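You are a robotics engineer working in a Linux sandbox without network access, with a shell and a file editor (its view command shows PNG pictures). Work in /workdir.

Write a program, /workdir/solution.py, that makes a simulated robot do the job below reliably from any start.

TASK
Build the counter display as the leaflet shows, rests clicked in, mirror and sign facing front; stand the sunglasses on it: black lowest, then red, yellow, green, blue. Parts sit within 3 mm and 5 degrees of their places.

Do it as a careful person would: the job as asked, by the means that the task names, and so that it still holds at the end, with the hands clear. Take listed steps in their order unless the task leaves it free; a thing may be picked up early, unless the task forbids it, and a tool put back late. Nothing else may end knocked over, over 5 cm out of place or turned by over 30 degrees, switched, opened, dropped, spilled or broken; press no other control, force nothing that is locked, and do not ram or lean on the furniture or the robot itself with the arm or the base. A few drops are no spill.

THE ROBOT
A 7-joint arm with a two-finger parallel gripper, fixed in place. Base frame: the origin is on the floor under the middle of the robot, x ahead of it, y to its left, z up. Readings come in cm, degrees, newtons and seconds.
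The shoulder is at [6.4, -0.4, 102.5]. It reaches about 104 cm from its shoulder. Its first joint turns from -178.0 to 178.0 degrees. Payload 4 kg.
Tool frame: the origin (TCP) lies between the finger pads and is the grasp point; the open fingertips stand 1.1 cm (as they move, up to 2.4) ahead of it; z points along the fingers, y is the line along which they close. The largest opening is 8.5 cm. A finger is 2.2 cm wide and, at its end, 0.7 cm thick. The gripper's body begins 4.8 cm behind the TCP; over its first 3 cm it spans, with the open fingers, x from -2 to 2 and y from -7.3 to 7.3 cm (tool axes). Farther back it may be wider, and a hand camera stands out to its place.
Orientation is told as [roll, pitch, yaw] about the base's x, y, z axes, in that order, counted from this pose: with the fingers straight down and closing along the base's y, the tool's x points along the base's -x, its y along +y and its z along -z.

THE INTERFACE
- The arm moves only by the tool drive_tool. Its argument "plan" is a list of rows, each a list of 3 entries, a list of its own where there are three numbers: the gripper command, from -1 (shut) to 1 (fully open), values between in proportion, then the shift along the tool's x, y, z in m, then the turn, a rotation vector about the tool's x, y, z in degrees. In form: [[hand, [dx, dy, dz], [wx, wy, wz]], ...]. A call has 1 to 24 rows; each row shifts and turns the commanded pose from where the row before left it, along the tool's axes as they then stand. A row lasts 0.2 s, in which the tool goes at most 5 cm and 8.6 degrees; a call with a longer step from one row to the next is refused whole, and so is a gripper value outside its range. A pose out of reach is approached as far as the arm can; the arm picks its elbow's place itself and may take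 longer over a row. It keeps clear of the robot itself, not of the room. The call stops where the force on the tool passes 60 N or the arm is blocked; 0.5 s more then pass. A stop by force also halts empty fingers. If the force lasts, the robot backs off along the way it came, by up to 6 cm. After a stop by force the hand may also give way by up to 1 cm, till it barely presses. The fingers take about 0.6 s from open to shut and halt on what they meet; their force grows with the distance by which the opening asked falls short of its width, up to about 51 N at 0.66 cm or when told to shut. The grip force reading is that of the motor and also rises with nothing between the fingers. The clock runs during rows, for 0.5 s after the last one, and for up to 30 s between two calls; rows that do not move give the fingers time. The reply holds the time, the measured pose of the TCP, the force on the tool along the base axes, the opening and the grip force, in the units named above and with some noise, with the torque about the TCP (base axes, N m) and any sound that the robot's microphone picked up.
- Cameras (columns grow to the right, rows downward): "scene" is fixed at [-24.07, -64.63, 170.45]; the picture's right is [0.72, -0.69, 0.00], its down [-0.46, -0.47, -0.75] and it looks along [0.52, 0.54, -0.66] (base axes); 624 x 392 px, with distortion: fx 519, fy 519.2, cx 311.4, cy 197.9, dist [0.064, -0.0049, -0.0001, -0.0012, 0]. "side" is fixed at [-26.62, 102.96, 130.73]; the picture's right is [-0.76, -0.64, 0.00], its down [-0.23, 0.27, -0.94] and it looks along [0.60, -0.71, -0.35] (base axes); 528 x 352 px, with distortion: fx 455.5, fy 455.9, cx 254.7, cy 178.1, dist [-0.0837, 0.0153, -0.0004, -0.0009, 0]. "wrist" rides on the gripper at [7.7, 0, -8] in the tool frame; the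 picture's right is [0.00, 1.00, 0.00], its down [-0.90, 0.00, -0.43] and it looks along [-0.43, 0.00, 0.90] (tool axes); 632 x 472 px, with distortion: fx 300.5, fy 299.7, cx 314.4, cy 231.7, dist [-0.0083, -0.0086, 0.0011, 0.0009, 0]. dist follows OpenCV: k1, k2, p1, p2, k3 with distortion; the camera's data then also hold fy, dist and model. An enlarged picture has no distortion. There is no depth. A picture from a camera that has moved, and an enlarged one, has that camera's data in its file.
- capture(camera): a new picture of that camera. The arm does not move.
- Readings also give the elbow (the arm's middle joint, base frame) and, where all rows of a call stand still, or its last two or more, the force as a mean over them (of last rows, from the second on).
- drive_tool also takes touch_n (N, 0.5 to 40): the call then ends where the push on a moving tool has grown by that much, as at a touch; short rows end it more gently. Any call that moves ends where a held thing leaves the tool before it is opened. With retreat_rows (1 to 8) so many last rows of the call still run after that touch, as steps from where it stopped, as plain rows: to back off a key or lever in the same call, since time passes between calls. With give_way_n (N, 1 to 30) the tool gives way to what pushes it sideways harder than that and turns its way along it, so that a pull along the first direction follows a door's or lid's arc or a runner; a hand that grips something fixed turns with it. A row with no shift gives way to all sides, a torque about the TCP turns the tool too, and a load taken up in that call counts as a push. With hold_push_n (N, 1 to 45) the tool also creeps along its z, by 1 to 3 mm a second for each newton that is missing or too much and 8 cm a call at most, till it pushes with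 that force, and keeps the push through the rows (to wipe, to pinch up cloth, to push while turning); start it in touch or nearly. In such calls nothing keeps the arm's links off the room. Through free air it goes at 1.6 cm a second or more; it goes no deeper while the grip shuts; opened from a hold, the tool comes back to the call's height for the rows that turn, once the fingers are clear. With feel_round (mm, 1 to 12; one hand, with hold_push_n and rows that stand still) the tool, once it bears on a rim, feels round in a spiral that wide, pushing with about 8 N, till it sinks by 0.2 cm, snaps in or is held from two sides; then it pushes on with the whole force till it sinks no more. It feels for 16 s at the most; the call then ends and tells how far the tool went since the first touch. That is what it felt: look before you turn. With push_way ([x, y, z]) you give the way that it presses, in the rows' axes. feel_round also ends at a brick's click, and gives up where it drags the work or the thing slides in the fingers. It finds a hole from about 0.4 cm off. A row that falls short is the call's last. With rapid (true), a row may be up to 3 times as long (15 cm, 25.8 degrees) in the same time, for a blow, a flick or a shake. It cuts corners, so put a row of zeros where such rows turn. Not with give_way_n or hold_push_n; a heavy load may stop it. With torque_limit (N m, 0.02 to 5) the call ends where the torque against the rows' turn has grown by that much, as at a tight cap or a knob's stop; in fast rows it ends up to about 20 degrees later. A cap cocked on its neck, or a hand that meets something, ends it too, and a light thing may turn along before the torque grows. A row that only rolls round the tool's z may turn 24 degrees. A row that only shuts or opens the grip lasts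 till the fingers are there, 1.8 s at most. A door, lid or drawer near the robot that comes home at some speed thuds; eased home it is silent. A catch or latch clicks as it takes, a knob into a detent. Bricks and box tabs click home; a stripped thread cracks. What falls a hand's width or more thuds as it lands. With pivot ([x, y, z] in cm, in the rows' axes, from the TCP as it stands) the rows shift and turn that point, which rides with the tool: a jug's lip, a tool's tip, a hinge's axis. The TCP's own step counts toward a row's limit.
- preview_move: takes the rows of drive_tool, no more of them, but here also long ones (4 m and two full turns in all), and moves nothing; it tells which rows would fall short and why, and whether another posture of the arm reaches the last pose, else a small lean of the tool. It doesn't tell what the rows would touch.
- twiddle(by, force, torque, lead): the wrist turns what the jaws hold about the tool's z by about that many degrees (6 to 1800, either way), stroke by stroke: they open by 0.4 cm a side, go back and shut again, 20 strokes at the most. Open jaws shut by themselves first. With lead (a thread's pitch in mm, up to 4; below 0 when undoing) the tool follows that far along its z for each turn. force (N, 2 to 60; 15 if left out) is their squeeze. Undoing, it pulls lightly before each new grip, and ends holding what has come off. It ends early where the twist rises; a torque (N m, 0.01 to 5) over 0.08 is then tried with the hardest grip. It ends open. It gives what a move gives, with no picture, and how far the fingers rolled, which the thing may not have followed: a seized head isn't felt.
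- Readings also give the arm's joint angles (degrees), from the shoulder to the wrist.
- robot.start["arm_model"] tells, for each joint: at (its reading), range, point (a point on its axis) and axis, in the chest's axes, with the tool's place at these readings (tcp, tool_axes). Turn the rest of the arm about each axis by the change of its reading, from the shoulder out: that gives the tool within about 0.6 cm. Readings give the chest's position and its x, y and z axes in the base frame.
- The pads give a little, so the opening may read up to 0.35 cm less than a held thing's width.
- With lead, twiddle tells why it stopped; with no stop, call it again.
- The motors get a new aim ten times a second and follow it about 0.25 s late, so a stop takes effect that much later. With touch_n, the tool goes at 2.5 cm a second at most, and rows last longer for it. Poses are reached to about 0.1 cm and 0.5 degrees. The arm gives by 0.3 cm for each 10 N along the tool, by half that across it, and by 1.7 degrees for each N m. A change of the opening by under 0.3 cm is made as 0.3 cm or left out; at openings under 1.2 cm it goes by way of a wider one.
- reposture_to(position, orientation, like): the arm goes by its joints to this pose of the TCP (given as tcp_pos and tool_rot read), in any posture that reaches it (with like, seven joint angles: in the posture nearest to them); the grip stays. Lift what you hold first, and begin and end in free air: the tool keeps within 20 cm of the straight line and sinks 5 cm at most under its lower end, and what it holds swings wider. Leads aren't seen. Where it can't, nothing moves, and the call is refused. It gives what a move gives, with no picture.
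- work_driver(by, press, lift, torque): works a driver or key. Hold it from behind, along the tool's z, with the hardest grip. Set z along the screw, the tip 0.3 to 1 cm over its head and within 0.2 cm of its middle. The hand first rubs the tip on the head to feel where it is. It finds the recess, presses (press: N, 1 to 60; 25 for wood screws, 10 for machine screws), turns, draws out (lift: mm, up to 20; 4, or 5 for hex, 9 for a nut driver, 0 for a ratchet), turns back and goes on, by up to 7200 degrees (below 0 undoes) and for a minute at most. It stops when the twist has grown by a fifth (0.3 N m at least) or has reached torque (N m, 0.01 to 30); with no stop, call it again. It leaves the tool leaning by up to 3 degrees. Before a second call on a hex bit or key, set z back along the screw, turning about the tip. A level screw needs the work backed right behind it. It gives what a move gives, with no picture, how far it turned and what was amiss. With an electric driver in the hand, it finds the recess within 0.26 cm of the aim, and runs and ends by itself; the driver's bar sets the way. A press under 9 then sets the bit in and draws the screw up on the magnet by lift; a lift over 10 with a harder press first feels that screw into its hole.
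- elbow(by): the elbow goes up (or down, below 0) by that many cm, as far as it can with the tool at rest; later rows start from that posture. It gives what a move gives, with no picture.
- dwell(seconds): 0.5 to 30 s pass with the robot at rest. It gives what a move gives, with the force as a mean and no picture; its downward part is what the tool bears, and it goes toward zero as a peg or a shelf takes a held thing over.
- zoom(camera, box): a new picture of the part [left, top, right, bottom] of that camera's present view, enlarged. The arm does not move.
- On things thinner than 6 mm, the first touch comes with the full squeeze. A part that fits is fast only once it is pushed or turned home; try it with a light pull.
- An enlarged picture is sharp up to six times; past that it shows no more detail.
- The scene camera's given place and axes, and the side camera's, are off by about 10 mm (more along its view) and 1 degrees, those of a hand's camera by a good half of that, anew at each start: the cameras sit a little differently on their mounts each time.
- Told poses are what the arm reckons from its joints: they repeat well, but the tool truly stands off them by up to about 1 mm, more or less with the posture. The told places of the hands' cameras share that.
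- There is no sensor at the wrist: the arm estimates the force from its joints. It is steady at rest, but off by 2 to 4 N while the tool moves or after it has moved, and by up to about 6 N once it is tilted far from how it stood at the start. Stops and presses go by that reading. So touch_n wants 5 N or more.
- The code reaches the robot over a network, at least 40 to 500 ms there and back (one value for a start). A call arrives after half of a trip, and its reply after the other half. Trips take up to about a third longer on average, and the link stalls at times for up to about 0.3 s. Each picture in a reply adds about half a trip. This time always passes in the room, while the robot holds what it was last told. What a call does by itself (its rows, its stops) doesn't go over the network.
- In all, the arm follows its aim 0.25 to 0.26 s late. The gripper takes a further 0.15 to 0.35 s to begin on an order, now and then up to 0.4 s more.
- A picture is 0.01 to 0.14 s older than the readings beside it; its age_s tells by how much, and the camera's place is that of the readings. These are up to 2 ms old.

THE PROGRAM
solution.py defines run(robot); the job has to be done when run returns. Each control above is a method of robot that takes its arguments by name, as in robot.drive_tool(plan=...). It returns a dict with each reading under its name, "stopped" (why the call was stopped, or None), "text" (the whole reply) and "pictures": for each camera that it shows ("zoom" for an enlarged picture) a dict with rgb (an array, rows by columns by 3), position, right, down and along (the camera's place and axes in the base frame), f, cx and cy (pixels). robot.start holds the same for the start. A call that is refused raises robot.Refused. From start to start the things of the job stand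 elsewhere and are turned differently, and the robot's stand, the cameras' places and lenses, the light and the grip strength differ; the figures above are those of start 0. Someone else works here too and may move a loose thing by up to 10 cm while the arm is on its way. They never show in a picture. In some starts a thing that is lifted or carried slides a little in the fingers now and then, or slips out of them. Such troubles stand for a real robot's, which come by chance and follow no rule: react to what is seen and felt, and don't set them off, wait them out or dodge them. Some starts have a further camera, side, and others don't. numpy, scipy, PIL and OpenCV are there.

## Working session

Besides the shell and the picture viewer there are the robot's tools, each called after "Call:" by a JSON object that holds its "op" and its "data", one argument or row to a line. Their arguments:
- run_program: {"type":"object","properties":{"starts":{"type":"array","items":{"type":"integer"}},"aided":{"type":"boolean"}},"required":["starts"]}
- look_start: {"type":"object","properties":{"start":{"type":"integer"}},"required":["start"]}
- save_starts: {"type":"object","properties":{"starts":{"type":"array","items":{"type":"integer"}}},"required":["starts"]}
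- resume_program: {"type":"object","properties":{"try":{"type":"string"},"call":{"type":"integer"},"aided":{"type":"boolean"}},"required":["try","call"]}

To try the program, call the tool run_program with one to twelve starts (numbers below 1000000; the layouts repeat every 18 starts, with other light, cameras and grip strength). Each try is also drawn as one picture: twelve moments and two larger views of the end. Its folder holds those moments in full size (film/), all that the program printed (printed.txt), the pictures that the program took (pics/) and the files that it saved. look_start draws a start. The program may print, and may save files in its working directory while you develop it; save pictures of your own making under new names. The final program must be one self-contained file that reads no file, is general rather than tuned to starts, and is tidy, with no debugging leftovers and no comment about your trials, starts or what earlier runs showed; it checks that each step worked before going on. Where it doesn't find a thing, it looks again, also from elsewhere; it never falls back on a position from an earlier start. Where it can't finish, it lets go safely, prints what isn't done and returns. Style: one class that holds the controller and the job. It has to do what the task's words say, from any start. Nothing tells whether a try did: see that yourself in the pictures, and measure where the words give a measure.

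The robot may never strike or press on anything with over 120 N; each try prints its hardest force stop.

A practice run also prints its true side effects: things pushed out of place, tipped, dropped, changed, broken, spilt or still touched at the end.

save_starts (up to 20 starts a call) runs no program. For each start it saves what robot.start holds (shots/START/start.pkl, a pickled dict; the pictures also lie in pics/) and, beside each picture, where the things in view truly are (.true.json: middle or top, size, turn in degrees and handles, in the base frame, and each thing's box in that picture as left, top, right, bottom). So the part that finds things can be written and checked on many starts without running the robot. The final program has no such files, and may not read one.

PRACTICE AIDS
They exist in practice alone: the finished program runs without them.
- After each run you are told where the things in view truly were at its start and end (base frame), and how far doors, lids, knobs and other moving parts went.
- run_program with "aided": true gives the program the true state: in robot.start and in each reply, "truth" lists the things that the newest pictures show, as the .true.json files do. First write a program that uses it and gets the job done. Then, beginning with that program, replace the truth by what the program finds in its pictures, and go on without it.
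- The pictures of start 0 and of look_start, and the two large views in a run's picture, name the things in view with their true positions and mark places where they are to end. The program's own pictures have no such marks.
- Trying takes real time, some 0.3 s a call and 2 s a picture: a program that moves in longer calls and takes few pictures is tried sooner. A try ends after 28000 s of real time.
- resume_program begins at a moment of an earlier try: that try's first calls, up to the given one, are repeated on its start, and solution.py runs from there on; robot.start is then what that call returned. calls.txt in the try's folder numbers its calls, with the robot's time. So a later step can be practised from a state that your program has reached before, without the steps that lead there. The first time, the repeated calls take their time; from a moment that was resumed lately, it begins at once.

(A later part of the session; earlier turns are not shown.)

```bash
cd /workdir && cat src/d_ctl.py
```

```text
# ---------------------------------------------------------------------------- the job


class DisplayBuilder:
    """Drives the arm, keeps track of the parts by sight, and builds the display."""

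    def __init__(self, robot):
        self.robot = robot
        self.heard = ""
        self.read(robot.start)
        self.opening = self.width
        self.arm = robot.start["arm_model"]
        self.chest = shift(*robot.start["chest position"])
        self.chest[:3, :3] = np.array(robot.start["chest axes"]).T
        points = apply(self.chest, self.arm["point"])
        self.shoulder = np.r_[points[0, :2], points[1, 2]]
        self.upper_arm = np.linalg.norm(points[3] - points[1])
        self.forearm = np.linalg.norm(points[5] - points[3])
        self.hand_length = np.linalg.norm(apply(self.chest, self.arm["tcp"]) - points[5])
        self.cameras = {name: Record(name=name, told=camera_pose(picture), mount=np.eye(4), wood=None,
                                     f=picture["f"], centre=np.array([picture["cx"], picture["cy"]]),
                                     size=np.array(picture["rgb"].shape[1::-1]))
                        for name, picture in robot.start["pictures"].items()}
        self.wrist = self.cameras.pop("wrist")
        self.wrist_seat = inverse(self.tool) @ self.wrist.told
        self.tray, self.base = Record(shape=TRAY, pose=None), Record(shape=BASE, pose=None)
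        self.room = np.zeros((0, 4, 4))
        self.parts = []
        for name, number in PLACES:
            colour = GLASSES_ORDER[number] if name == "glasses" else None
            shape = Record(**vars(KINDS[name].shape))
            if colour:
                shape.tint, shape.body = TINTS[colour], TINTS[colour] + shape.body
            self.parts.append(Record(name=name, colour=colour, kind=KINDS[name], shape=shape,
                                     pose=None, last=None, place=None, sits=False, clicked=False, failed=[]))
        self.held = None
        self.built = {}
        self.doubt = None

    # ------------------------------------------------------------------------ the arm

    def read(self, reply):
        """Takes over the readings of a reply. Out of contact, the tool is where it is aimed."""
        self.tool = shift(*reply["tcp_pos"])
        self.tool[:3, :3] = Rotation.from_euler("xyz", reply["tool_rot"], degrees=True).as_matrix()
        self.aim = self.tool = self.tool @ DOWN
        self.width = reply["width"]
        self.force = np.array(reply["force"])
        self.joints = np.array(reply["joint angles"])
        self.elbow = np.array(reply["elbow"])
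        self.stopped = reply.get("stopped")
        lines = reply.get("text", "").splitlines()
        self.fell_short = any(line.startswith("out of reach") for line in lines)
        self.heard += " ".join(line for line in lines if line.startswith("heard"))

    def posture(self, poses):
        """For tool poses, with the elbow up: the room left before the arm's limits (negative
        where it can't get there), the wrist's bend and the last joint's angle."""
        poses = np.array(poses)
        way = poses[:, :3, 2]
        span = poses[:, :3, 3] - self.hand_length * way - self.shoulder
        length = np.linalg.norm(span, axis=1, keepdims=True)
        ahead = span / length
        up = (0, 0, 1) - ahead * ahead[:, 2:]
        up /= np.linalg.norm(up, axis=1, keepdims=True)
        near = (length ** 2 + self.upper_arm ** 2 - self.forearm ** 2) / (2 * length)
        elbow = near * ahead + np.sqrt(np.maximum(self.upper_arm ** 2 - near ** 2, 0)) * up
        forward = (elbow * span)[:, :2].sum(1) / np.linalg.norm(span[:, :2], axis=1)
        forearm = span - elbow
        forearm /= np.linalg.norm(forearm, axis=1, keepdims=True)
        bend = np.degrees(np.arccos(np.clip((forearm * way).sum(1), -1, 1)))
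        roll = np.degrees(np.arctan2((forearm * poses[:, :3, 1]).sum(1),
                                     (forearm * poses[:, :3, 0]).sum(1)))
        room = np.min([self.upper_arm + self.forearm - 0.7 - length[:, 0], length[:, 0] - 27,
                       (112 - bend) / 2, (bend - 12) / 2, forward - 3], axis=0)
        return room, bend, roll

    def eased(self, pose):
        """The pose, leaned about the TCP just enough to be in reach."""
        if self.posture([pose])[0][0] >= 0:
            return pose
        out = pose[:3, 3] - self.shoulder
        axis = np.cross(out, (0, 0, 1)) / np.linalg.norm(out[:2])
        angles = np.radians(sorted(np.arange(-40, 60, 0.5), key=abs))
        poses = np.tile(pose, (len(angles), 1, 1))
        poses[:, :3, :3] = Rotation.from_rotvec(angles[:, None] * axis).as_matrix() @ pose[:3, :3]
        return poses[np.argmax(np.minimum(self.posture(poses)[0], 0))]

    def run_rows(self, poses, **guards):
        """Leads the tool through the poses, one row each. Tells whether it went all the way."""
        grip = float(np.clip(self.opening / 4.25 - 1, -1, 1))
        poses = list(poses) + [poses[-1]]
        for first in range(0, len(poses), 24):
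            batch = poses[first:first + 24]
            steps = [inverse(a) @ b for a, b in zip([self.aim] + batch, batch)]
            plan = [[grip, (step[:3, 3] / 100).tolist(), np.degrees(rotation_vector(step)).tolist()]
                    for step in steps]
            self.read(self.robot.drive_tool(plan=plan, **guards))
            if self.stopped or self.fell_short:
                return False
            if first + 24 < len(poses):
                self.aim = batch[-1]
        return True

    def follow(self, path, pace=4.0, **guards):
        """Goes along a path of poses at this pace (cm a row), starting and ending gently."""
        path = [self.aim] + list(path)
        costs = [max(distance, angle / 1.8) for distance, angle in map(difference, path, path[1:])]
        marks = np.r_[0, np.cumsum(costs)]
        stops, done = [], 0.0
        while done < marks[-1] - 1e-6 or not stops:
            done = min(marks[-1], done + min(pace, 1.2 + done, 0.8 + (marks[-1] - done) / 2))
            stops.append(done)
        poses = []
        for stop in stops:
            index = int(np.clip(np.searchsorted(marks, stop) - 1, 0, len(costs) - 1))
            share = (stop - marks[index]) / costs[index] if costs[index] > 1e-9 else 1.0
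            start, end = path[index], path[index + 1]
            pose = start @ spin(rotation_vector(inverse(start) @ end) * share)
            pose[:3, 3] = start[:3, 3] + (end[:3, 3] - start[:3, 3]) * share
            poses.append(pose)
        return self.run_rows(poses, **guards)

    def settle(self, pose):
        """Takes out what is left between the tool and a pose that it has been sent to."""
        for _ in range(2):
            distance, angle = difference(self.tool, pose)
            if distance < 0.07 and angle < 0.3:
                break
            self.follow([pose], pace=1.0)

    def set_opening(self, opening):
        aim, self.opening = self.aim, opening
        if self.run_rows([aim]):
            self.aim = aim

    def joints_for(self, pose):
        """Joint angles that put the tool at this pose with the elbow up."""
        span = pose[:3, 3] - self.hand_length * pose[:3, 2] - self.shoulder
        _, bend, roll = self.posture([pose])
        length, a, b = np.linalg.norm(span), self.upper_arm, self.forearm
        lift = np.arccos(span[2] / length) - np.arccos((a * a + length ** 2 - b * b) / (2 * a * length))
        fold = np.pi - np.arccos((a * a + b * b - length ** 2) / (2 * a * b))
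        return np.array([np.degrees(np.arctan2(span[1], span[0])), np.degrees(lift), 0,
                         np.degrees(fold), 0, bend[0], np.clip(roll[0], -170, 170)])

    def straighten(self, pose):
        """Goes to an upright pose in free air with the elbow up and the wrist unwound."""
        angles = Rotation.from_matrix((pose @ DOWN)[:3, :3]).as_euler("xyz", degrees=True)
        try:
            self.read(self.robot.reposture_to(position=pose[:3, 3].tolist(), orientation=angles.tolist(),
                                              like=self.joints_for(pose).tolist()))
        except self.robot.Refused:
            self.travel(pose)

    def raise_elbow(self):
        """The elbow sags to one side as the hand turns; this brings it back up."""
        sag = self.shoulder[2] + self.upper_arm * np.cos(np.radians(self.joints_for(self.tool)[1])) - self.elbow[2]
        if sag > 2.5:
            with contextlib.suppress(self.robot.Refused):
                self.read(self.robot.elbow(by=float(sag)))

    def lift(self, height, **guards):
        return self.follow([self.eased(shift(0, 0, height) @ self.aim)], **guards)

    def unload(self, free):
        """Backs off until the tool bears no more than it did in free air."""
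        for _ in range(4):
            load = self.force[2] - free[2]
            if load < 3.5:
                break
            self.lift((load - 1) / 24, pace=0.5)

    # ------------------------------------------------------------------------ the room

    def pose_of(self, thing):
        """A thing's pose is kept in the tool's frame while it is held."""
        return self.tool @ thing.pose if thing is self.held else thing.pose

    def put(self, thing, pose):
        thing.pose = inverse(self.tool) @ pose if thing is self.held else pose

    def things(self, *without):
        """All things whose place is known, but for some."""
        return [thing for thing in [self.tray, self.base] + self.parts
                if thing.pose is not None and all(thing is not other for other in without)]

    def solids(self, *without):
        return np.concatenate([self.room] + [self.pose_of(thing) @ thing.shape.solids
                                             for thing in self.things(*without)])

    def gaps(self, poses, limit=2.0):
        """How far the hand, and what it holds, would be from everything else at these poses."""
        body = hand_boxes(max(self.width, self.opening))
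        if self.held:
            body = np.concatenate([body, self.held.pose @ self.held.shape.solids])
        return clearance(np.array(poses)[:, None] @ body, self.solids(self.held), limit)

    def route(self, goal, height, back):
        """A path to the goal: up to a height, drawn back toward the robot, across, and down."""
        corners = [self.aim]
        for pose in (self.aim, goal):
            if height or back:
                corners.append(shift(-back, 0, max(height - pose[2, 3], 0)) @ pose)
        corners.append(goal)
        best = None
        for extra in (0, 1, -1):
            path = []
            for index, (start, end) in enumerate(zip(corners, corners[1:])):
                turns = extra if index == len(corners) // 2 - 1 else 0
                distance, angle = difference(start, end)
                count = int(max(distance / 1.5, (angle + 360 * abs(turns)) / 5)) + 1
                path += glide(start, end, np.arange(1, count + 1) / count, turns)
            path = [self.eased(pose) for pose in path[:-1]] + [goal]
            roll = np.unwrap(np.r_[self.joints[6], self.posture([self.aim] + path)[2]], period=360)[1:]
            strain = np.abs(np.diff(roll)).sum() + 3 * max(abs(roll[-1]) - 165, 0)
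            strain += 1000 * (np.abs(roll[1:]).max() > max(200, abs(roll[0]) + 5))
            if best is None or strain < best[0]:
                best = strain, path
            if strain < 120:
                break
        return best[1]

    def travel(self, goal):
        """Goes to the goal by the shortest of some routes that keeps clear of the room."""
        ends = self.gaps([self.aim, goal])
        floor = (goal if self.tray.pose is None else self.tray.pose)[2, 3]
        low = max(self.aim[2, 3], goal[2, 3])
        choices = [(0, 0)] + sorted(((max(low, floor + 10) + rise, back) for rise in (0, 4, 9, 15, 22, 30)
                                     for back in (0, 6, 14)), key=lambda choice: choice[0] + 0.7 * choice[1])
        best = None
        for height, back in choices:
            path = self.route(goal, height, back)
            points = np.array(path)[:, :3, 3]
            wanted = np.minimum(ends[0] + 0.15 * np.linalg.norm(points - self.aim[:3, 3], axis=1),
                                ends[1] + 0.15 * np.linalg.norm(points - goal[:3, 3], axis=1))
            spare = (self.gaps(path) - np.minimum(wanted - 0.15, 1.8)).min()
            spare = min(spare, self.posture(path)[0].min() + 0.5)
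            if best is None or spare > best[0]:
                best = spare, path
            if spare >= 0:
                break
        arrived = self.follow(best[1])
        if arrived and ends[1] > 1:
            self.raise_elbow()
        if arrived and max(np.divide(difference(self.tool, goal), (0.3, 1.0))) > 1:
            arrived = self.follow([goal])
        return arrived

    # ------------------------------------------------------------------------ looking

    def look(self, points=None, margin=1.0, camera=None):
        """A picture, from the hand's camera if no other is named, enlarged to these points."""
        camera = camera or self.wrist
        body = self.tool @ grown(hand_boxes(self.width), 0.15)
        if camera is self.wrist:
            place, body = self.tool @ self.wrist_seat, body[:13]
        else:
            joints = [self.shoulder - (0, 0, 30), self.shoulder, self.elbow,
                      apply(self.tool, (0, 0, -self.hand_length))]
            place = camera.told
            body = np.concatenate([body] + [beam(*ends, 5.5) for ends in zip(joints, joints[1:])])
        size = camera.size
        low, extent = np.zeros(2), size.astype(float)
        if points is not None:
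            pixels, depth = project(Record(pose=place @ camera.mount, **vars(camera)), np.reshape(points, (-1, 3)))
            border = (margin * camera.f / depth)[:, None]
            first = np.clip((pixels - border).min(0), 0, size)
            last = np.clip((pixels + border).max(0), 0, size)
            extent = size * np.clip(((last - first) / size).max(), 0.18, 1)
            low = np.clip((first + last - extent) / 2, 0, size - extent)
        box = np.r_[low, low + extent].round().astype(int).tolist()
        return make_view(self.robot.zoom(camera=camera.name, box=box)["pictures"]["zoom"], camera, body)
```

```bash
cd /workdir && sed -n 1,380p src/e_job.py
```

```text
    def look_from(self, target, extent, distance, heading, lean=(0, 0)):
        """Takes the camera to a free place at this distance from a point, with about this lean of
        the tool, and pictures a box of this half size round the point."""
        sight = np.radians(7)
        spot = self.wrist_seat[:3, 3] + distance * np.array([-np.sin(sight), 0, np.cos(sight)])
        changes = sorted(itertools.product(range(-40, 41, 5), repeat=2), key=np.linalg.norm)
        poses = np.array([turn("x", lean[0] + a) @ turn("y", lean[1] + b) @ turn("z", heading) @ DOWN
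                          for a, b in changes])
        poses[:, :3, 3] = target - poses[:, :3, :3] @ spot
        merit = np.minimum(self.posture(poses)[0], 1) + self.gaps(poses, 3)
        self.travel(poses[np.argmax(merit.round(1))])
        return self.look(target + CORNERS[:, :3] * extent)

    def look_round(self, spot, extent, distance):
        """Pictures of a spot from three sides."""
        heading = 90 * round(attitude(self.aim)[1] / 90)
        return [self.look_from(spot, extent, distance, heading, lean) for lean in ((22, -5), (0, -32), (-22, -5))]

    def overview(self):
        """Pictures of the whole tray, each zone from two sides."""
        zones = (((-2, -31, 1), (19, 12, 2), 36, -270, (-8, 5)), ((0, 0, 2), (16, 12, 1), 40, -270, (-15, -10)),
                 ((-2, -31, 1), (19, 12, 2), 36, -180, (5, -22)), ((-2, 29, 1), (19, 13, 1), 36, -180, (0, -25)),
                 ((-3, 29, 1), (20, 13, 1), 36, -90, (8, 12)), ((0, 0, 2), (16, 12, 1), 40, -90, (15, -10)))
        return [self.look_from(apply(self.tray.pose, target), *rest) for target, *rest in zones]

    def outline(self, thing, pose):
        return (pose @ thing.shape.solids @ CORNERS.T)[:, :3].swapaxes(1, 2).reshape(-1, 3)

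    def look_at(self, part, *poses, margin=1.5, camera=None):
        """A picture enlarged to the part at these poses."""
        return self.look(np.concatenate([self.outline(part, pose) for pose in poses]), margin, camera)

    def steadied(self, view, play, reach, *without):
        """Corrects a fixed camera's pose by the things whose places are known. Gives the fit."""
        shapes = [moved(thing.shape, thing.pose) for thing in self.things(self.held, *without)]
        cover = np.concatenate([self.room] + [self.pose_of(thing) @ thing.shape.solids for thing in without])
        found = fit([view], shapes, np.eye(4), stiffness(play, view.pose), cover, reach)
        view.pose = inverse(found.pose) @ view.pose
        return found

    def far_views(self, part, *poses):
        """Pictures of a part from those fixed cameras that can make out its surroundings."""
        views = [self.look_at(part, *poses, margin=5, camera=camera) for camera in self.cameras.values()]
        fits = [self.steadied(view, (0.15, 0.15, 0.1, 0.01, 0.01, 0.05), 0.4, part) for view in views]
        return [view for view, found in zip(views, fits) if found.support > 0.3 and found.count > 100]

    # ------------------------------------------------------------------------ the survey

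    def set_kit(self, base, tray):
        """Takes over the poses of the base and the tray, with the parts in their holders."""
        self.base.pose, self.tray.pose = levelled(base), levelled(tray)
        self.room = self.tray.pose @ SURROUNDINGS
        for name, known in KINDS.items():
            for part, home in zip([part for part in self.parts if part.name == name], known.homes):
                part.pose = self.tray.pose @ home

    def find_base(self):
        """Looks for the base from high up, from one place after another. Gives the view."""
        height = self.shoulder[2] + 10
        self.lift(max(height + 4 - self.tool[2, 3], 0))
        self.straighten(shift(46, 10, height + 3) @ turn("z", -180) @ DOWN)
        for x, y in ((52, 10), (52, -12), (52, 32), (62, 10), (42, 20)):
            self.travel(self.eased(shift(x, y, height) @ turn("z", -180) @ turn("y", 20) @ DOWN))
            view = self.look()
            prior = stiffness([3, 3, 3, 0.3, 0.3, 5])
            fits = [fit([view], [BASE], guess, prior, self.room, 1.5)
                    for guess in base_guesses(view)]
            best = max(fits, key=lambda found: found.support, default=None)
            if best and best.support > 0.5:
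                self.set_kit(best.pose, best.pose)
                return view
        return None

    def learn_colour(self, views):
        """Notes how the tray's wood looks to the camera of these views."""
        grid = apply(self.tray.pose, list(itertools.product(range(-16, 16), range(-39, 40), [0])))
        colours = np.concatenate([colours_at(view, grid[visible(view, grid, self.solids())]) for view in views])
        views[0].camera.wood = np.median(tones(colours), axis=0) if len(colours) > 100 else None

    def align(self, views, things, reaches, rise, tries=1):
        """Finds the true seat of the hand's camera together with the pose of the kit, from several
        first guesses if asked. Gives the share of the edges that is borne out."""
        frame, cover = self.base.pose, self.solids(*things)
        shapes = [moved(thing.shape, inverse(frame) @ thing.pose) for thing in things]
        draws = np.r_[np.zeros((1, 3)), np.random.default_rng(0).normal(0, 0.9, (tries - 1, 3))]
        results = [calibrate(views, shapes, shift(*draw) @ frame, cover, self.wrist.mount, reaches, rise)
                   for draw in draws]
        pose, self.wrist.mount, support = max(results, key=lambda result: result[2])
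        for view in views:
            view.pose = view.told @ self.wrist.mount
        self.set_kit(pose, pose @ inverse(frame) @ self.tray.pose)
        return support

    def feel_base(self):
        """Takes the kit's height from a light touch of the shut fingertips on the base."""
        self.opening = 0.0
        spot = self.base.pose @ BASE_SEAT @ shift(-4, 0, tip_ahead(0)) @ turn("z", -90) @ DOWN
        self.travel(shift(0, 0, 2.5) @ spot)
        for _ in range(4):
            height = self.tool[2, 3]
            self.follow([shift(0, 0, -2.5) @ spot], pace=0.4, touch_n=7)
            if height - self.tool[2, 3] < 0.15:
                break
        rise = shift(0, 0, self.tool[2, 3] - spot[2, 3])
        self.set_kit(rise @ self.base.pose, rise @ self.tray.pose)
        self.lift(4)

    def set_up_camera(self, camera):
        """Finds a fixed camera's true pose. Tells whether the camera can be used."""
        view = self.look(self.outline(self.tray, self.tray.pose), 4, camera)
        self.learn_colour([view])
        if camera.wood is None:
            return False
        pans = [spin(np.radians([tilt, pan, 0])) for tilt, pan in itertools.product(np.arange(-3.5, 3.6, 0.35), repeat=2)]
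        view.pose = view.told @ pans[np.argmax(agreement(view, pans, self.things(), self.solids))]
        for reach in (1.5, 0.7):
            found = self.steadied(view, (1, 1, 1.5, 0.5, 0.5, 1), reach)
            self.learn_colour([view])
        camera.mount = inverse(view.told) @ view.pose
        return found.support > 0.3 and camera.wood is not None

    def survey(self):
        """Finds the kit, learns its colour and the cameras' true poses, and finds the parts.
        Tells whether the pictures agree with all that."""
        self.wrist.mount, self.wrist.wood = np.eye(4), None
        first = self.find_base()
        if first is None:
            return False
        views, sides = self.overview() + [first], self.parts[:2]
        for tries in (8, 1):
            self.learn_colour(views)
            self.align(views, [self.base, self.tray] + sides, (2.0, 1.2, 0.6, 0.3), 3, tries)
        self.feel_base()
        self.align(views, [self.base], (0.6, 0.3), 0.003)
        play = stiffness((1, 1, 0.01, 0.01, 0.01, 2))
        self.set_kit(self.base.pose, fit(views, [TRAY], self.tray.pose, play, self.solids(self.tray), 1.0).pose)
        support = self.align(views, [self.base, self.tray], (0.3, 0.15, 0.1), 0.003)
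        self.take_stock(views[:-1])
        self.lift(18)
        if support < 0.45 or sum(part.pose is None for part in self.parts) > 4:
            return False
        self.cameras = {name: camera for name, camera in self.cameras.items() if self.set_up_camera(camera)}
        return True

    # ------------------------------------------------------------------------ keeping track

    def sighting(self, views, part, pose, play, reach=0.5):
        """Fits a part to the pictures near a pose; play counts along level axes."""
        prior, solids = level_stiffness(play, part.shape, pose), self.solids(part)
        return best_of(fit(views, [part.shape], pose, prior, solids, distance) for distance in (reach, 0.2))

    def borne_out(self, part, found, least=0.33):
        return found.support > least and found.weakest > part.kind.sure * found.support and found.count >= 20

    def refit(self, views, part, pose, reach=0.5):
        """Fits a part that stands or lies near a pose. A shelf may be the other way round."""
        tilt = 1.5 if part.name in ("glasses", "mirror", "sign") else 0.5
        ways = 1 if part.name != "shelf" else 2 if pose[2, 2] > 0.995 else 4
        return max((self.sighting(views, part, guess, (0.4, 0.4, 0.08, 0.5, tilt, 3), reach)
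                    for guess in flipped(part.shape, pose)[:ways]), key=evidence)

    def recognise(self, views, part, poses, reach=0.5, least=0.33):
        """Takes the part to be near one of these poses if the pictures bear that out."""
        finds = [self.refit(views, part, pose, reach) for pose in poses]
        finds = [found for found in finds if self.borne_out(part, found, least)]
        if finds:
            part.pose = best_of(finds).pose
        return bool(finds)

    def in_view(self, views, part, pose):
        """Tells whether the pictures would show most of the part at this pose."""
        points = np.concatenate([apply(pose @ box, INNER) for box in part.shape.solids])
        return np.any([visible(view, points, self.solids(part)) for view in views], 0).mean() > 0.65

    def free_homes(self, part):
        others = [other.pose for other in self.parts
                  if other.name == part.name and other.pose is not None and other is not self.held]
        homes = [self.tray.pose @ home for home in part.kind.homes]
        return [home for home in homes if all(difference(home, pose)[0] > 1 for pose in others)]

    def lose(self, part):
        """Notes that it is no longer known where a part is."""
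        self.doubt = self.outline(part, self.pose_of(part)).mean(0)
        self.built.pop(part.place, None)
        part.last, part.pose, part.place, part.failed = self.pose_of(part), None, None, []
        if part is self.held:
            self.held = None

    def take_stock(self, views):
        """Checks where the loose parts are, and searches the pictures for those that are not.
        Tells whether all of them are found."""
        loose = [part for part in self.parts if part.place is None and part is not self.held]
        for part in [part for part in loose if part.pose is not None and self.in_view(views, part, part.pose)
                     and not self.recognise(views, part, [part.pose], least=0.4)]:
            self.lose(part)
        for part in loose:
            if part.pose is None:
                self.recognise(views, part, self.free_homes(part), least=0.45)
        for sort in dict.fromkeys((part.name, part.colour) for part in loose):
            missing = [part for part in loose if (part.name, part.colour) == sort and part.pose is None]
            if missing:
                self.search(views, missing)
        self.doubt = None
        return all(part.pose is not None for part in loose)

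    def clear_doubt(self):
        """Looks closely at the place where something has gone amiss, and then all over the tray."""
        spot = np.r_[self.doubt[:2], self.tray.pose[2, 3] + 1]
        self.lift(5)
        views = self.look_round(spot, (13, 15, 1), 32)
        if not self.take_stock(views):
            self.take_stock(views + self.overview())

    def search(self, views, missing):
        """Looks for parts of one sort that lie on or by the tray, or lean somewhere."""
        part, shape, frame = missing[0], missing[0].shape, self.tray.pose
        standing, tried = self.solids(self.tray)[len(self.room):], np.zeros((0, 4, 4))
        finds = [self.sighting(views, part, guess, (0.6, 0.6, 0.08, 0.3, 0.3, 8), 0.6) for stance in part.kind.stances
                 for guess in flat_guesses(views, frame, shape, stance, standing, len(missing) + 3)]
        for _ in range(5):
            slanting = loose_guess(views, frame, shape, np.concatenate([self.solids(), tried]))
            tried = np.concatenate([tried, grown(slanting @ shape.solids, 0.5)])
            finds += [self.sighting(views, part, guess, (0.6, 0.6, 0.6, 6, 6, 6), 0.8)
                      for guess in flipped(shape, slanting)]
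            for found in sorted(finds, key=evidence, reverse=True):
                if self.credible(views, part, found, standing):
                    self.adopt(views, missing.pop(), found)
                    if not missing:
                        return
            finds = []

    def credible(self, views, part, found, standing):
        """Tells whether a fit shows a part that isn't known yet."""
        others = [other.pose @ other.shape.solids for other in self.things(self.tray, self.base, self.held)
                  if other.place is None or other.name == part.name]
        filled = filling(views, part.shape, found.pose, standing)
        return (filled > 0.7 and self.borne_out(part, found, 1.15 - filled)
                and clearance((found.pose @ part.shape.solids)[None], np.concatenate(others + [self.room]))[0] > -0.4)

    def adopt(self, views, part, found):
        """Takes over a find, tilted and raised where that is clearly better. The sign has the same
        outline all ways round, so it is taken to have turned as little as it can."""
        loose = self.sighting(views, part, found.pose, (0.8, 0.8, 0.5, 8, 8, 8), 0.8)
        part.pose = (loose if loose.support > found.support + 0.05 else found).pose
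        if part.name == "sign" and part.last is not None:
            part.pose = min(flipped(part.shape, part.pose), key=lambda pose: difference(pose, part.last)[1])

    def track_display(self, view, hosts, without):
        """Fits the base with all that stands on it to a picture, and then the hosts one by one."""
        members = [self.base] + [part for part in self.built.values() if part is not without]
        frame = self.base.pose
        shapes = [moved(member.shape, inverse(frame) @ member.pose) for member in members]
        for play, reach in ((0.25, 0.5), (1.5, 2.0)):
            found = fit([view], shapes, frame, stiffness((play, play, 0.06, 0.03, 0.03, 1.5 * play)),
                        self.solids(*members), reach)
            if found.support > 0.4 and found.count > 30:
                break
        else:
            return False
        for member in members:
            member.pose = levelled(found.pose) @ inverse(frame) @ member.pose
        for host in hosts:
            found = fit([view], [host.shape], host.pose, stiffness(host.kind.slack), self.solids(host), 0.3)
            if found.support > 0.4:
                host.pose = found.pose
        return True

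    def track_held(self, views):
        """Fits the held part to the pictures: it may have slid along the pads or turned between them."""
        part, pose, solids = self.held, self.pose_of(self.held), self.solids(self.held)
        give = 3 if part.name == "glasses" else 1
        tight, loose, wide = (
            stiffness((slide, 0.06 * give, slide / 2, 0.7 * give, twisting, 0.7 * give), inverse(part.pose))
            for slide, twisting in ((0.07, 1), (0.6, 5), (1.5, 10)))
        found = fit(views, [part.shape], pose, tight, solids, 0.3)
        slid = fit(views, [part.shape], pose, loose, solids, 1.0)
        if slid.support > found.support + 0.04:
            found = slid
        if found.support < 0.4:
            far = hunt(views, part.shape, pose, wide, solids)
            if far.support > found.support + 0.15 and self.borne_out(part, far, 0.5):
                found = far
        if found.support < 0.3 or found.count < 20:
            return False
        self.put(part, found.pose)
        return True

    # ------------------------------------------------------------------------ planning

    def hosts(self, place):
        """The parts that carry the part of this place."""
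        name, number = place
        if name in ("rest", "glasses"):
            return [self.built["shelf", number]]
        return [self.built["side", side] for side in (0, 1)] if name in ("shelf", "mirror") else []

    def seat(self, place):
        """Where the part of this place belongs."""
        name, number = place
        if name == "side":
            return self.base.pose @ BASE_SEAT @ shift(0.9, (8.2, -8.2)[number], -1.1)
        if name == "sign":
            return self.base.pose @ BASE_SEAT @ shift(-13.4, 0, -1.1)
        if name in ("rest", "glasses"):
            return self.hosts(place)[0].pose @ shift(-0.1 if name == "rest" else -0.55, 0, 0.9)
        point = (12, 0, 14.8) if name == "mirror" else (STEP_RUN * number - 10.6, 0, STEP_RISE * number + 2.7)
        left, right = (apply(side.pose, point) for side in self.hosts(place))
        return shift(*(left + right) / 2) @ turn("z", np.degrees(np.arctan2(*(left - right)[:2] * (-1, 1))))

    def tool_for(self, part, grip, tilt, placing):
        """The tool's pose in the part's frame. A part that is set in tilts with the hand; one that
        is taken tilts as far as its holder lets it, and the pads make up the rest."""
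        if placing:
            return about((0, 0, part.kind.nose), turn("y", -tilt)) @ grip.pose
        play = min(tilt, part.kind.play)
        return turn("y", -play) @ about(grip.contact, turn("y", play - tilt)) @ grip.entry

    def righted(self, grip, tilt):
        """Where a tilted hand, with the grip loosened, has pushed the part upright."""
        return shift(0.2 * (tilt > 3)) @ about(grip.contact, turn("y", -tilt)) @ grip.pose

    def access(self, part, pose, tilts=(0,), placing=False):
        """For each grip of the part at this pose: what it costs to have the hand there
        (infinite where it can't be), and the tilt to use."""
        known, obstacles = part.kind, self.solids(part)
        choices = list(itertools.product(known.grips, tilts))
        tools = pose @ np.array([self.tool_for(part, *choice, placing) for choice in choices])
        pushed = placing and part.name == "mirror"
        last = pose @ np.array([self.righted(*choice) for choice in choices]) if pushed else tools
        rise = known.entry + 0.5 if placing else known.lift
        poses = np.stack([tools, shift(0, 0, rise) @ tools, last, last @ shift(0, 0, -2)], 1)
        room, _, roll = (value.reshape(-1, 4) for value in self.posture(poses.reshape(-1, 4, 4)))
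        costs = (np.tile(np.subtract(tilts, tilts[0]), len(known.grips)) ** 2 / (30 if placing else 12)
                 + np.maximum(1 - room[:, :2].min(1), 0) + np.maximum(np.abs(roll[:, 0]) - 160, 0) / 8)
        costs[(room[:, :2].min(1) < 0) | (tools[:, 2, 2] > -0.2)] = np.inf
        openings = np.array([grip.width + (grip.play if placing else grip.spread) for grip, _ in choices])
        for opening in set(openings):
            chosen = (openings == opening) & np.isfinite(costs)
            if chosen.any():
                bodies = poses[chosen].reshape(-1, 1, 4, 4) @ hand_boxes(opening)
                fingers, rest = (clearance(body, obstacles, 0.8).reshape(-1, 4).min(1)
                                 for body in (bodies[:, :4], bodies[:, 4:]))
                costs[chosen] += np.where((fingers < 0.03) | (rest < 0.15), np.inf,
                                          15 * np.maximum(0.25 - fingers, 0) + 25 * (0.8 - rest) ** 2)
        costs = costs.reshape(len(known.grips), -1)
        return costs.min(1), np.array(tilts)[costs.argmin(1)]

    def stages(self, part):
        """Ways to set a part down to grip it anew: the pose in which it is let go, and the one in
        which it ends. It can go into a holder, onto a free spot or over the end of a ledge; a shelf
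        can also be let go on a slant, to drop upright."""
        known, solids = part.kind, self.solids(part)
        obstacles = solids[solids[:, 2, 3] + np.abs(solids[:, 2, :3]).sum(1) > self.tray.pose[2, 3] + 0.2]
        poses = [home @ turn("z", flip) for home in self.free_homes(part)
                 for flip in ((0, 180) if part.name == "rest" else (0,))]
        for ledge, flip, stance in itertools.product(LEDGES, (0, 180), known.stances):
            pose = self.tray.pose @ ledge @ turn("z", flip) @ stance
            if part.name != "rest" and clearance((shift(0, 0, 0.3) @ pose @ part.shape.solids)[None], obstacles)[0] > 0:
                poses.append(pose)
        spots = [self.tray.pose @ shift(x, y, 0) for x in range(-15, 10, 3) for y in (25, 29, 33)]
        spots.sort(key=lambda spot: difference(spot, self.tray.pose @ shift(-3, 29))[0])
        slants = []
        for yaw, stance in itertools.product(range(0, 360, 45), known.stances):
            lying = np.array(spots) @ turn("z", yaw) @ stance
            gaps = clearance(lying[:, None] @ part.shape.solids, obstacles, 4.0)
            if gaps.max() > 0.5:
                poses.append(lying[np.argmax(gaps.round(1))])
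                if part.name == "shelf" and stance[2, 2] > 0.9:
                    slants += [(poses[-1] @ about((1.5 * side, 0, 0), turn("y", 50 * side)), poses[-1]) for side in (-1, 1)]
        return [(pose, pose) for pose in poses] + slants

    def plan(self, part, place, staged):
        """The first move of the cheapest way to bring a part to its place, or None."""
        known = part.kind
        own = np.array([grip.cost + 6 * sum(grip is other for other in part.failed) for grip in known.grips])
        taking, pick_tilts = self.access(part, part.pose, known.pick_tilts)
        placing, place_tilts = self.access(part, self.seat(place), known.place_tilts, True)
        stages = self.stages(part) if staged else []
        setting = np.array([placing + [0 if grip.final else 25 for grip in known.grips]]
                           + [self.access(part, pose, placing=True)[0] for pose, _ in stages])
```

```bash
cd /workdir && sed -n 381,760p src/e_job.py
```

```text
        onward = np.r_[0, np.full(len(stages), np.inf)]
        if stages:
            retaking = np.array([self.access(part, pose)[0] for _, pose in stages])
            for _ in range(3):
                onward[1:] = ((own + retaking[:, None] + setting).min(2) + 12 + onward).min(1)
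        totals = own + taking + setting + onward[:, None]
        index, grip = np.unravel_index(np.argmin(totals), totals.shape)
        if not np.isfinite(totals[index, grip]):
            return None
        move = Record(part=part, grip=known.grips[grip], cost=totals[index, grip], pick_tilt=pick_tilts[grip],
                      place=place, place_tilt=place_tilts[grip])
        if index:
            move.place, move.place_tilt, (move.stage, move.outcome) = None, 0, stages[index - 1]
        return move

    def choose(self, place):
        """The best next move toward filling a place."""
        name, number = place
        parts = [self.built[place]] if place in self.built else [
            part for part in self.parts if part.name == name and part.place is None
            and part.pose is not None and part.colour in (None, GLASSES_ORDER[number])]
        for staged in (False, True):
            moves = [move for move in (self.plan(part, place, staged) for part in parts) if move]
            best = min(moves, key=lambda move: move.cost, default=None)
            if best and (staged or best.grip.final):
                return best
        return None

    # ------------------------------------------------------------------------ handling

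    def approach(self, move):
        """Brings the open fingers round the part, as long as it is seen to be where it was."""
        part, grip = move.part, move.grip
        hold = self.tool_for(part, grip, move.pick_tilt, False)
        self.opening = grip.width + grip.spread
        if not self.travel(self.eased(part.pose @ hold @ shift(0, 0, -5.5))):
            self.doubt = self.tool[:3, 3]
            return False
        expected = part.pose
        if not self.recognise([self.look_at(part, expected)], part, [expected], 0.7):
            self.doubt = part.pose[:3, 3]
            part.failed.append(grip)
            return False
        if max(np.divide(difference(expected, part.pose), (0.6, 5))) > 1:
            return False
        goal, free = part.pose @ hold, self.force
        if self.follow([self.eased(goal @ shift(0, 0, -back)) for back in (4.5, 2.5, 0)], pace=0.8, touch_n=9):
            self.settle(goal)
        self.unload(free)
        if difference(self.tool, goal)[0] < 0.45 and self.in_place(part):
            return True
        self.back_off(move)
        return False

    def in_place(self, part):
        """Tells whether a part that lies free is still between the fingers."""
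        if any(difference(part.pose, self.tray.pose @ home)[0] < 1 for home in part.kind.homes) or part.place:
            return True
        expected = part.pose
        return (self.recognise([self.look_at(part, expected)], part, [expected])
                and max(np.divide(difference(expected, part.pose), (0.5, 5))) < 1)

    def pick(self, move):
        """Takes the part and draws it clear. Tells whether it is in the hand."""
        part, grip = move.part, move.grip
        if not self.approach(move):
            return False
        move.origin = part.pose
        self.set_opening(0.0)
        if 0.5 * grip.width < self.width < 1.2 * grip.width + 0.15:
            self.take_over(part, grip)
            if self.draw_out(part):
                return True
        self.release(grip.width + min(grip.spread, 1.1))
        self.back_off(move)
        return False

    def draw_out(self, part):
        """Draws the held part clear of where it stood, rocking it if it sticks."""
        top = self.tool[2, 3] + part.kind.lift
        for rock in (0, 4, -8, 8, -8, 8, -8):
            raised = shift(0, 0, min(top - self.tool[2, 3], 0.5 if rock else np.inf)) @ self.aim
            self.follow([self.eased(raised @ turn("y", rock))], pace=0.5, touch_n=14)
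            if self.tool[2, 3] > top - 0.4 or self.hand_empty():
                return True
        return False

    def back_off(self, move):
        """Gives up a grip that has not worked."""
        move.part.failed.append(move.grip)
        self.doubt = move.part.pose[:3, 3]
        self.withdraw()

    def hand_empty(self):
        return self.width < 0.12

    def take_over(self, part, grip):
        """Counts the part as held: flat between the pads, and along them where it was seen."""
        offset = untwist(inverse(self.tool) @ self.pose_of(part) @ grip.pose)
        self.held, part.pose = part, twist(offset * (1, 0, 1, 0, 1, 0)) @ inverse(grip.pose)
        self.built.pop(part.place, None)
        part.place = None

    def release(self, opening):
        part = self.held
        if part:
            pose, self.held = self.pose_of(part), None
            self.put(part, pose)
        self.set_opening(opening)

    def withdraw(self):
        """Draws the open fingers back along themselves."""
        self.follow([self.eased(self.aim @ shift(0, 0, -back)) for back in (2.5, 5)], pace=0.8, touch_n=12)

    def goal_of(self, move):
        return self.seat(move.place) if move.place else move.stage

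    def carry_pose(self, move, height):
        """The tool's pose with the held part at this height over its goal."""
        tilt = about((0, 0, move.part.kind.nose), turn("y", -move.place_tilt))
        return shift(0, 0, height) @ self.goal_of(move) @ tilt @ inverse(move.part.pose)

    def height_left(self, move):
        return self.tool[2, 3] - self.carry_pose(move, 0)[2, 3]

    def line_up(self, move, heights):
        """Brings the held part over its goal, by sight of both. Tells whether that has worked."""
        part = move.part
        for height in heights:
            if self.hand_empty() or (not self.travel(self.eased(self.carry_pose(move, part.kind.entry + height)))
                                     and self.stopped):
                return False
            views = [self.look_at(part, self.pose_of(part), self.goal_of(move), margin=2 + height)]
            if move.place:
                self.track_display(views[0], self.hosts(move.place), part)
            seen = self.track_held(views + self.far_views(part, self.pose_of(part), self.goal_of(move)))
        return seen

    def hover(self, move, aside=np.eye(4)):
        """Brings the part just over its seat, or beside it. Gives the force in free air."""
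        pose = aside @ self.carry_pose(move, move.part.kind.entry + 0.5)
        self.follow([pose], pace=0.6)
        self.settle(pose)
        return self.force

    def touch_down(self, move, aside=np.eye(4)):
        self.follow([aside @ self.carry_pose(move, -0.25)], pace=0.3, touch_n=7)

    def lower(self, move):
        """Lowers the part until it bears on something, and feels for its seat if it is not in it yet.
        Tells whether it is in, and gives the force in free air."""
        free, caught = self.hover(move), move.part.kind.caught
        self.touch_down(move)
        if self.height_left(move) > caught and not self.hand_empty():
            self.run_rows([self.aim] * 3, hold_push_n=9, feel_round=3.5, push_way=(-self.aim[2, :3]).tolist())
        return -0.5 < self.height_left(move) < caught, free

    def thread(self, move):
        """Sets the mirror on the posts just behind their slots, slides it along itself until its
        notches drop over them, and draws it forward into the slots, the end farther from the hand
        first. Tells whether it is in, and gives the force in free air."""
        goal, near = self.goal_of(move), np.copysign(1, move.grip.contact[1])
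        lead = about((0, 8.2 * near, 1.4), turn("x", 0.5 * near) @ turn("z", -0.3 * near))
        aside = goal @ shift(0.55) @ lead @ inverse(goal)
        free = self.hover(move, aside)
        self.touch_down(move, aside)
        if self.height_left(move) > 3.1:
            self.wipe(goal[:3, 1], [0.1] * 6 + [-0.1] * 12, 0.8)
        if self.height_left(move) > 3.1:
            return False, free
        return self.height_left(move) < 1.7 or self.wipe(goal[:3, 0], [-0.1] * 18, 0.17), free

    def wipe(self, way, steps, enough):
        """Bears down lightly on the mirror and slides it step by step, following it down where it
        drops. Tells whether both of its ends have sunk enough."""
        def ends():
            return apply(self.pose_of(self.held), [(0, -8.2, 1.4), (0, 8.2, 1.4)])[:, 2]

        self.lift(-0.3, pace=0.3)
        start, level = ends(), self.tool[2, 3]
        for step in steps:
            self.run_rows([shift(*step * way) @ self.aim])
            while level - self.tool[2, 3] > 0.1 and (start - ends()).min() < 1.2:
                drop, level = level - self.tool[2, 3], self.tool[2, 3]
                self.lift(-drop, pace=0.3)
            if (start - ends()).min() > enough or self.hand_empty():
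                return not self.hand_empty()
        return False

    def press(self, free, limit):
        """Presses down, harder and harder, until something clicks."""
        for _ in range(8):
            load = self.force[2] - free[2]
            if "snap" in self.heard or load > limit - 3:
                break
            self.lift(-min(0.6, (limit - load) / 24), pace=0.3)
        return "snap" in self.heard

    def set_upright(self, move):
        """Loosens the grip so that the part slides home, and pushes it upright if it went in tilted."""
        part, grip, tilt = move.part, move.grip, move.place_tilt
        contact = apply(self.pose_of(part), grip.contact)
        push = apply(self.goal_of(move) @ shift(0.2), grip.contact) - contact
        self.release(grip.width + grip.play)
        if tilt > 3 and move.place == ("mirror", 0):
            self.follow([self.eased(shift(*push[:2], 0) @ self.aim)], pace=0.3, touch_n=8)
            self.follow([self.eased(shift(-0.3, 0, 2.3) @ self.aim)], pace=0.6)
        self.put(part, self.goal_of(move))

    def insert(self, move):
        """Sets the held part into its place or on its stage, and lets go of it once it is in."""
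        part = move.part
        for attempt in range(6):
            if not self.line_up(move, (2.2, 0.6)[attempt % 2:]):
                if self.hand_empty():
                    return False
                self.lift(1.5, pace=0.5)
                continue
            self.heard = ""
            inside, free = self.thread(move) if move.place == ("mirror", 0) else self.lower(move)
            if self.hand_empty():
                return False
            if inside:
                if move.place and part.name == "rest":
                    part.clicked = self.press(free, 42)
                self.unload(free)
                self.set_upright(move)
                self.withdraw()
                return True
            self.unload(free)
            self.lift(part.kind.entry + 0.6 - self.height_left(move), pace=0.5)
        return False

    def put_back(self, move):
        """Sets the held part down where it was taken from."""
        move.place, move.place_tilt = None, move.pick_tilt
        move.stage = move.outcome = move.origin
        if not self.insert(move) and not self.hand_empty():
            self.follow([self.carry_pose(move, 0)], pace=0.3, touch_n=7)
            self.set_upright(move)
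            self.withdraw()
        move.part.failed.append(move.grip)

    def carry_out(self, move):
        """Makes a move. Tells whether it has brought the part into a place on the display."""
        part = move.part
        if not self.pick(move):
            return False
        if not self.insert(move) and not self.hand_empty():
            self.put_back(move)
        if self.held:
            self.lose(part)
            self.set_opening(3.0)
        elif move.place:
            self.built[move.place], part.place, part.sits = part, move.place, False
        else:
            part.pose, self.doubt = move.outcome, move.outcome[:3, 3]
        return part.place is not None

    def push_home(self, part):
        """Presses a rest that stands in its socket with the shut fingertips until it clicks."""
        tips = self.pose_of(part) @ shift(-0.5, 0, 1.9 + tip_ahead(0))
        self.opening = 0.0
        choices = [tips @ turn("z", heading) @ DOWN for heading in (180, 0)]
        goal = max(choices, key=lambda pose: self.gaps([shift(0, 0, 3) @ pose])[0])
        self.travel(shift(0, 0, 3) @ goal)
        self.heard, free = "", self.force
        self.follow([shift(0, 0, -0.3) @ goal], pace=0.4, touch_n=8)
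        part.clicked = self.press(free, 54)
        self.unload(free)
        self.lift(4)

    def seated(self, place, views, thorough=False):
        """Tells whether the pictures show the part of this place in its seat; None if they don't
        show it at all."""
        part, seat = self.built[place], self.seat(place)
        finds = [self.sighting(views, part, shift(0, 0, rise) @ seat, (0.3, 0.3, 0.25, 2, 2, 2))
                 for rise in (0, 0.7 * part.kind.entry)]
        if thorough:
            finds.append(hunt(views, part.shape, seat, level_stiffness((0.8, 0.8, 0.8, 5, 12, 5), part.shape, seat),
                              self.solids(part)))
        found = best_of(finds)
        if not self.borne_out(part, found):
            return None
        part.pose = found.pose
        middle = part.shape.edges.reshape(-1, 3).mean(0)
        distance = np.linalg.norm(apply(found.pose, middle) - apply(seat, middle))
        if distance > 0.28 or difference(found.pose, seat)[1] > 4.5:
            return False
        part.pose = fit(views, [part.shape], seat, stiffness(part.kind.slack), self.solids(part), 0.3).pose
        return True

    def check(self, place):
        """Looks at a part that has just been set in, from more sides if in doubt, and presses a rest
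        that has not clicked."""
        part = self.built[place]
        view = self.look_at(part, part.pose, margin=3)
        self.track_display(view, self.hosts(place), part)
        verdict = self.seated(place, [view] + self.far_views(part, part.pose))
        if not verdict:
            points = self.outline(part, self.seat(place))
            views = self.look_round(points.mean(0), np.ptp(points, axis=0) / 2 + 2, 22)
            verdict = self.seated(place, views + self.far_views(part, part.pose), True)
        if verdict is None:
            self.lose(part)
        elif verdict and part.name == "rest" and not part.clicked:
            self.push_home(part)
        part.sits = bool(verdict)
        return part.sits

    # ------------------------------------------------------------------------ the job

    def fill(self, place):
        """Brings a part into a place, with as many tries as it takes, within reason."""
        searches = 0
        for _ in range(12):
            if self.doubt is not None:
                self.clear_doubt()
            move = self.choose(place)
            if move is None:
                searches += 1
                if searches > 2:
                    break
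                self.take_stock(self.overview())
            elif self.carry_out(move) and self.check(place):
                break

    def inspect(self):
        """Looks over the parts that only stand on the display: they may have been knocked since."""
        views = self.look_round(apply(self.base.pose, (0, 0, 12)), (15, 10, 12), 36)
        self.track_display(views[1], [], None)
        for place in PLACES:
            if place[0] in ("sign", "mirror", "glasses") and not self.seated(place, views):
                self.check(place)

    def open_places(self):
        return [place for place in PLACES if place not in self.built or not self.built[place].sits]

    def build(self):
        """Does the job, as far as it can be done."""
        if not any(self.survey() for _ in range(3)):
            return
        for _ in range(3):
            for place in self.open_places():
                self.fill(place)
                if place not in self.built:
                    return
            self.inspect()
            if not self.open_places():
                return

    def finish(self):
        """Sets down what may still be in the hand, and draws the hand clear of the work."""
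        if self.held:
            self.lift(self.tray.pose[2, 3] - self.tool[2, 3], pace=0.5, touch_n=7)
            self.release(self.width + 0.85)
            self.withdraw()
        if self.tray.pose is not None:
            self.travel(self.eased(self.tray.pose @ shift(-8, 0, 40) @ turn("z", attitude(self.aim)[1]) @ DOWN))


def run(robot):
    builder = DisplayBuilder(robot)
    try:
        builder.build()
    except robot.Refused as refusal:
        print("The robot refused a move:", refusal)
    builder.finish()
    undone = builder.open_places()
    if undone:
        print("Not done:", ", ".join(f"{name} {number + 1}" for name, number in undone))
```

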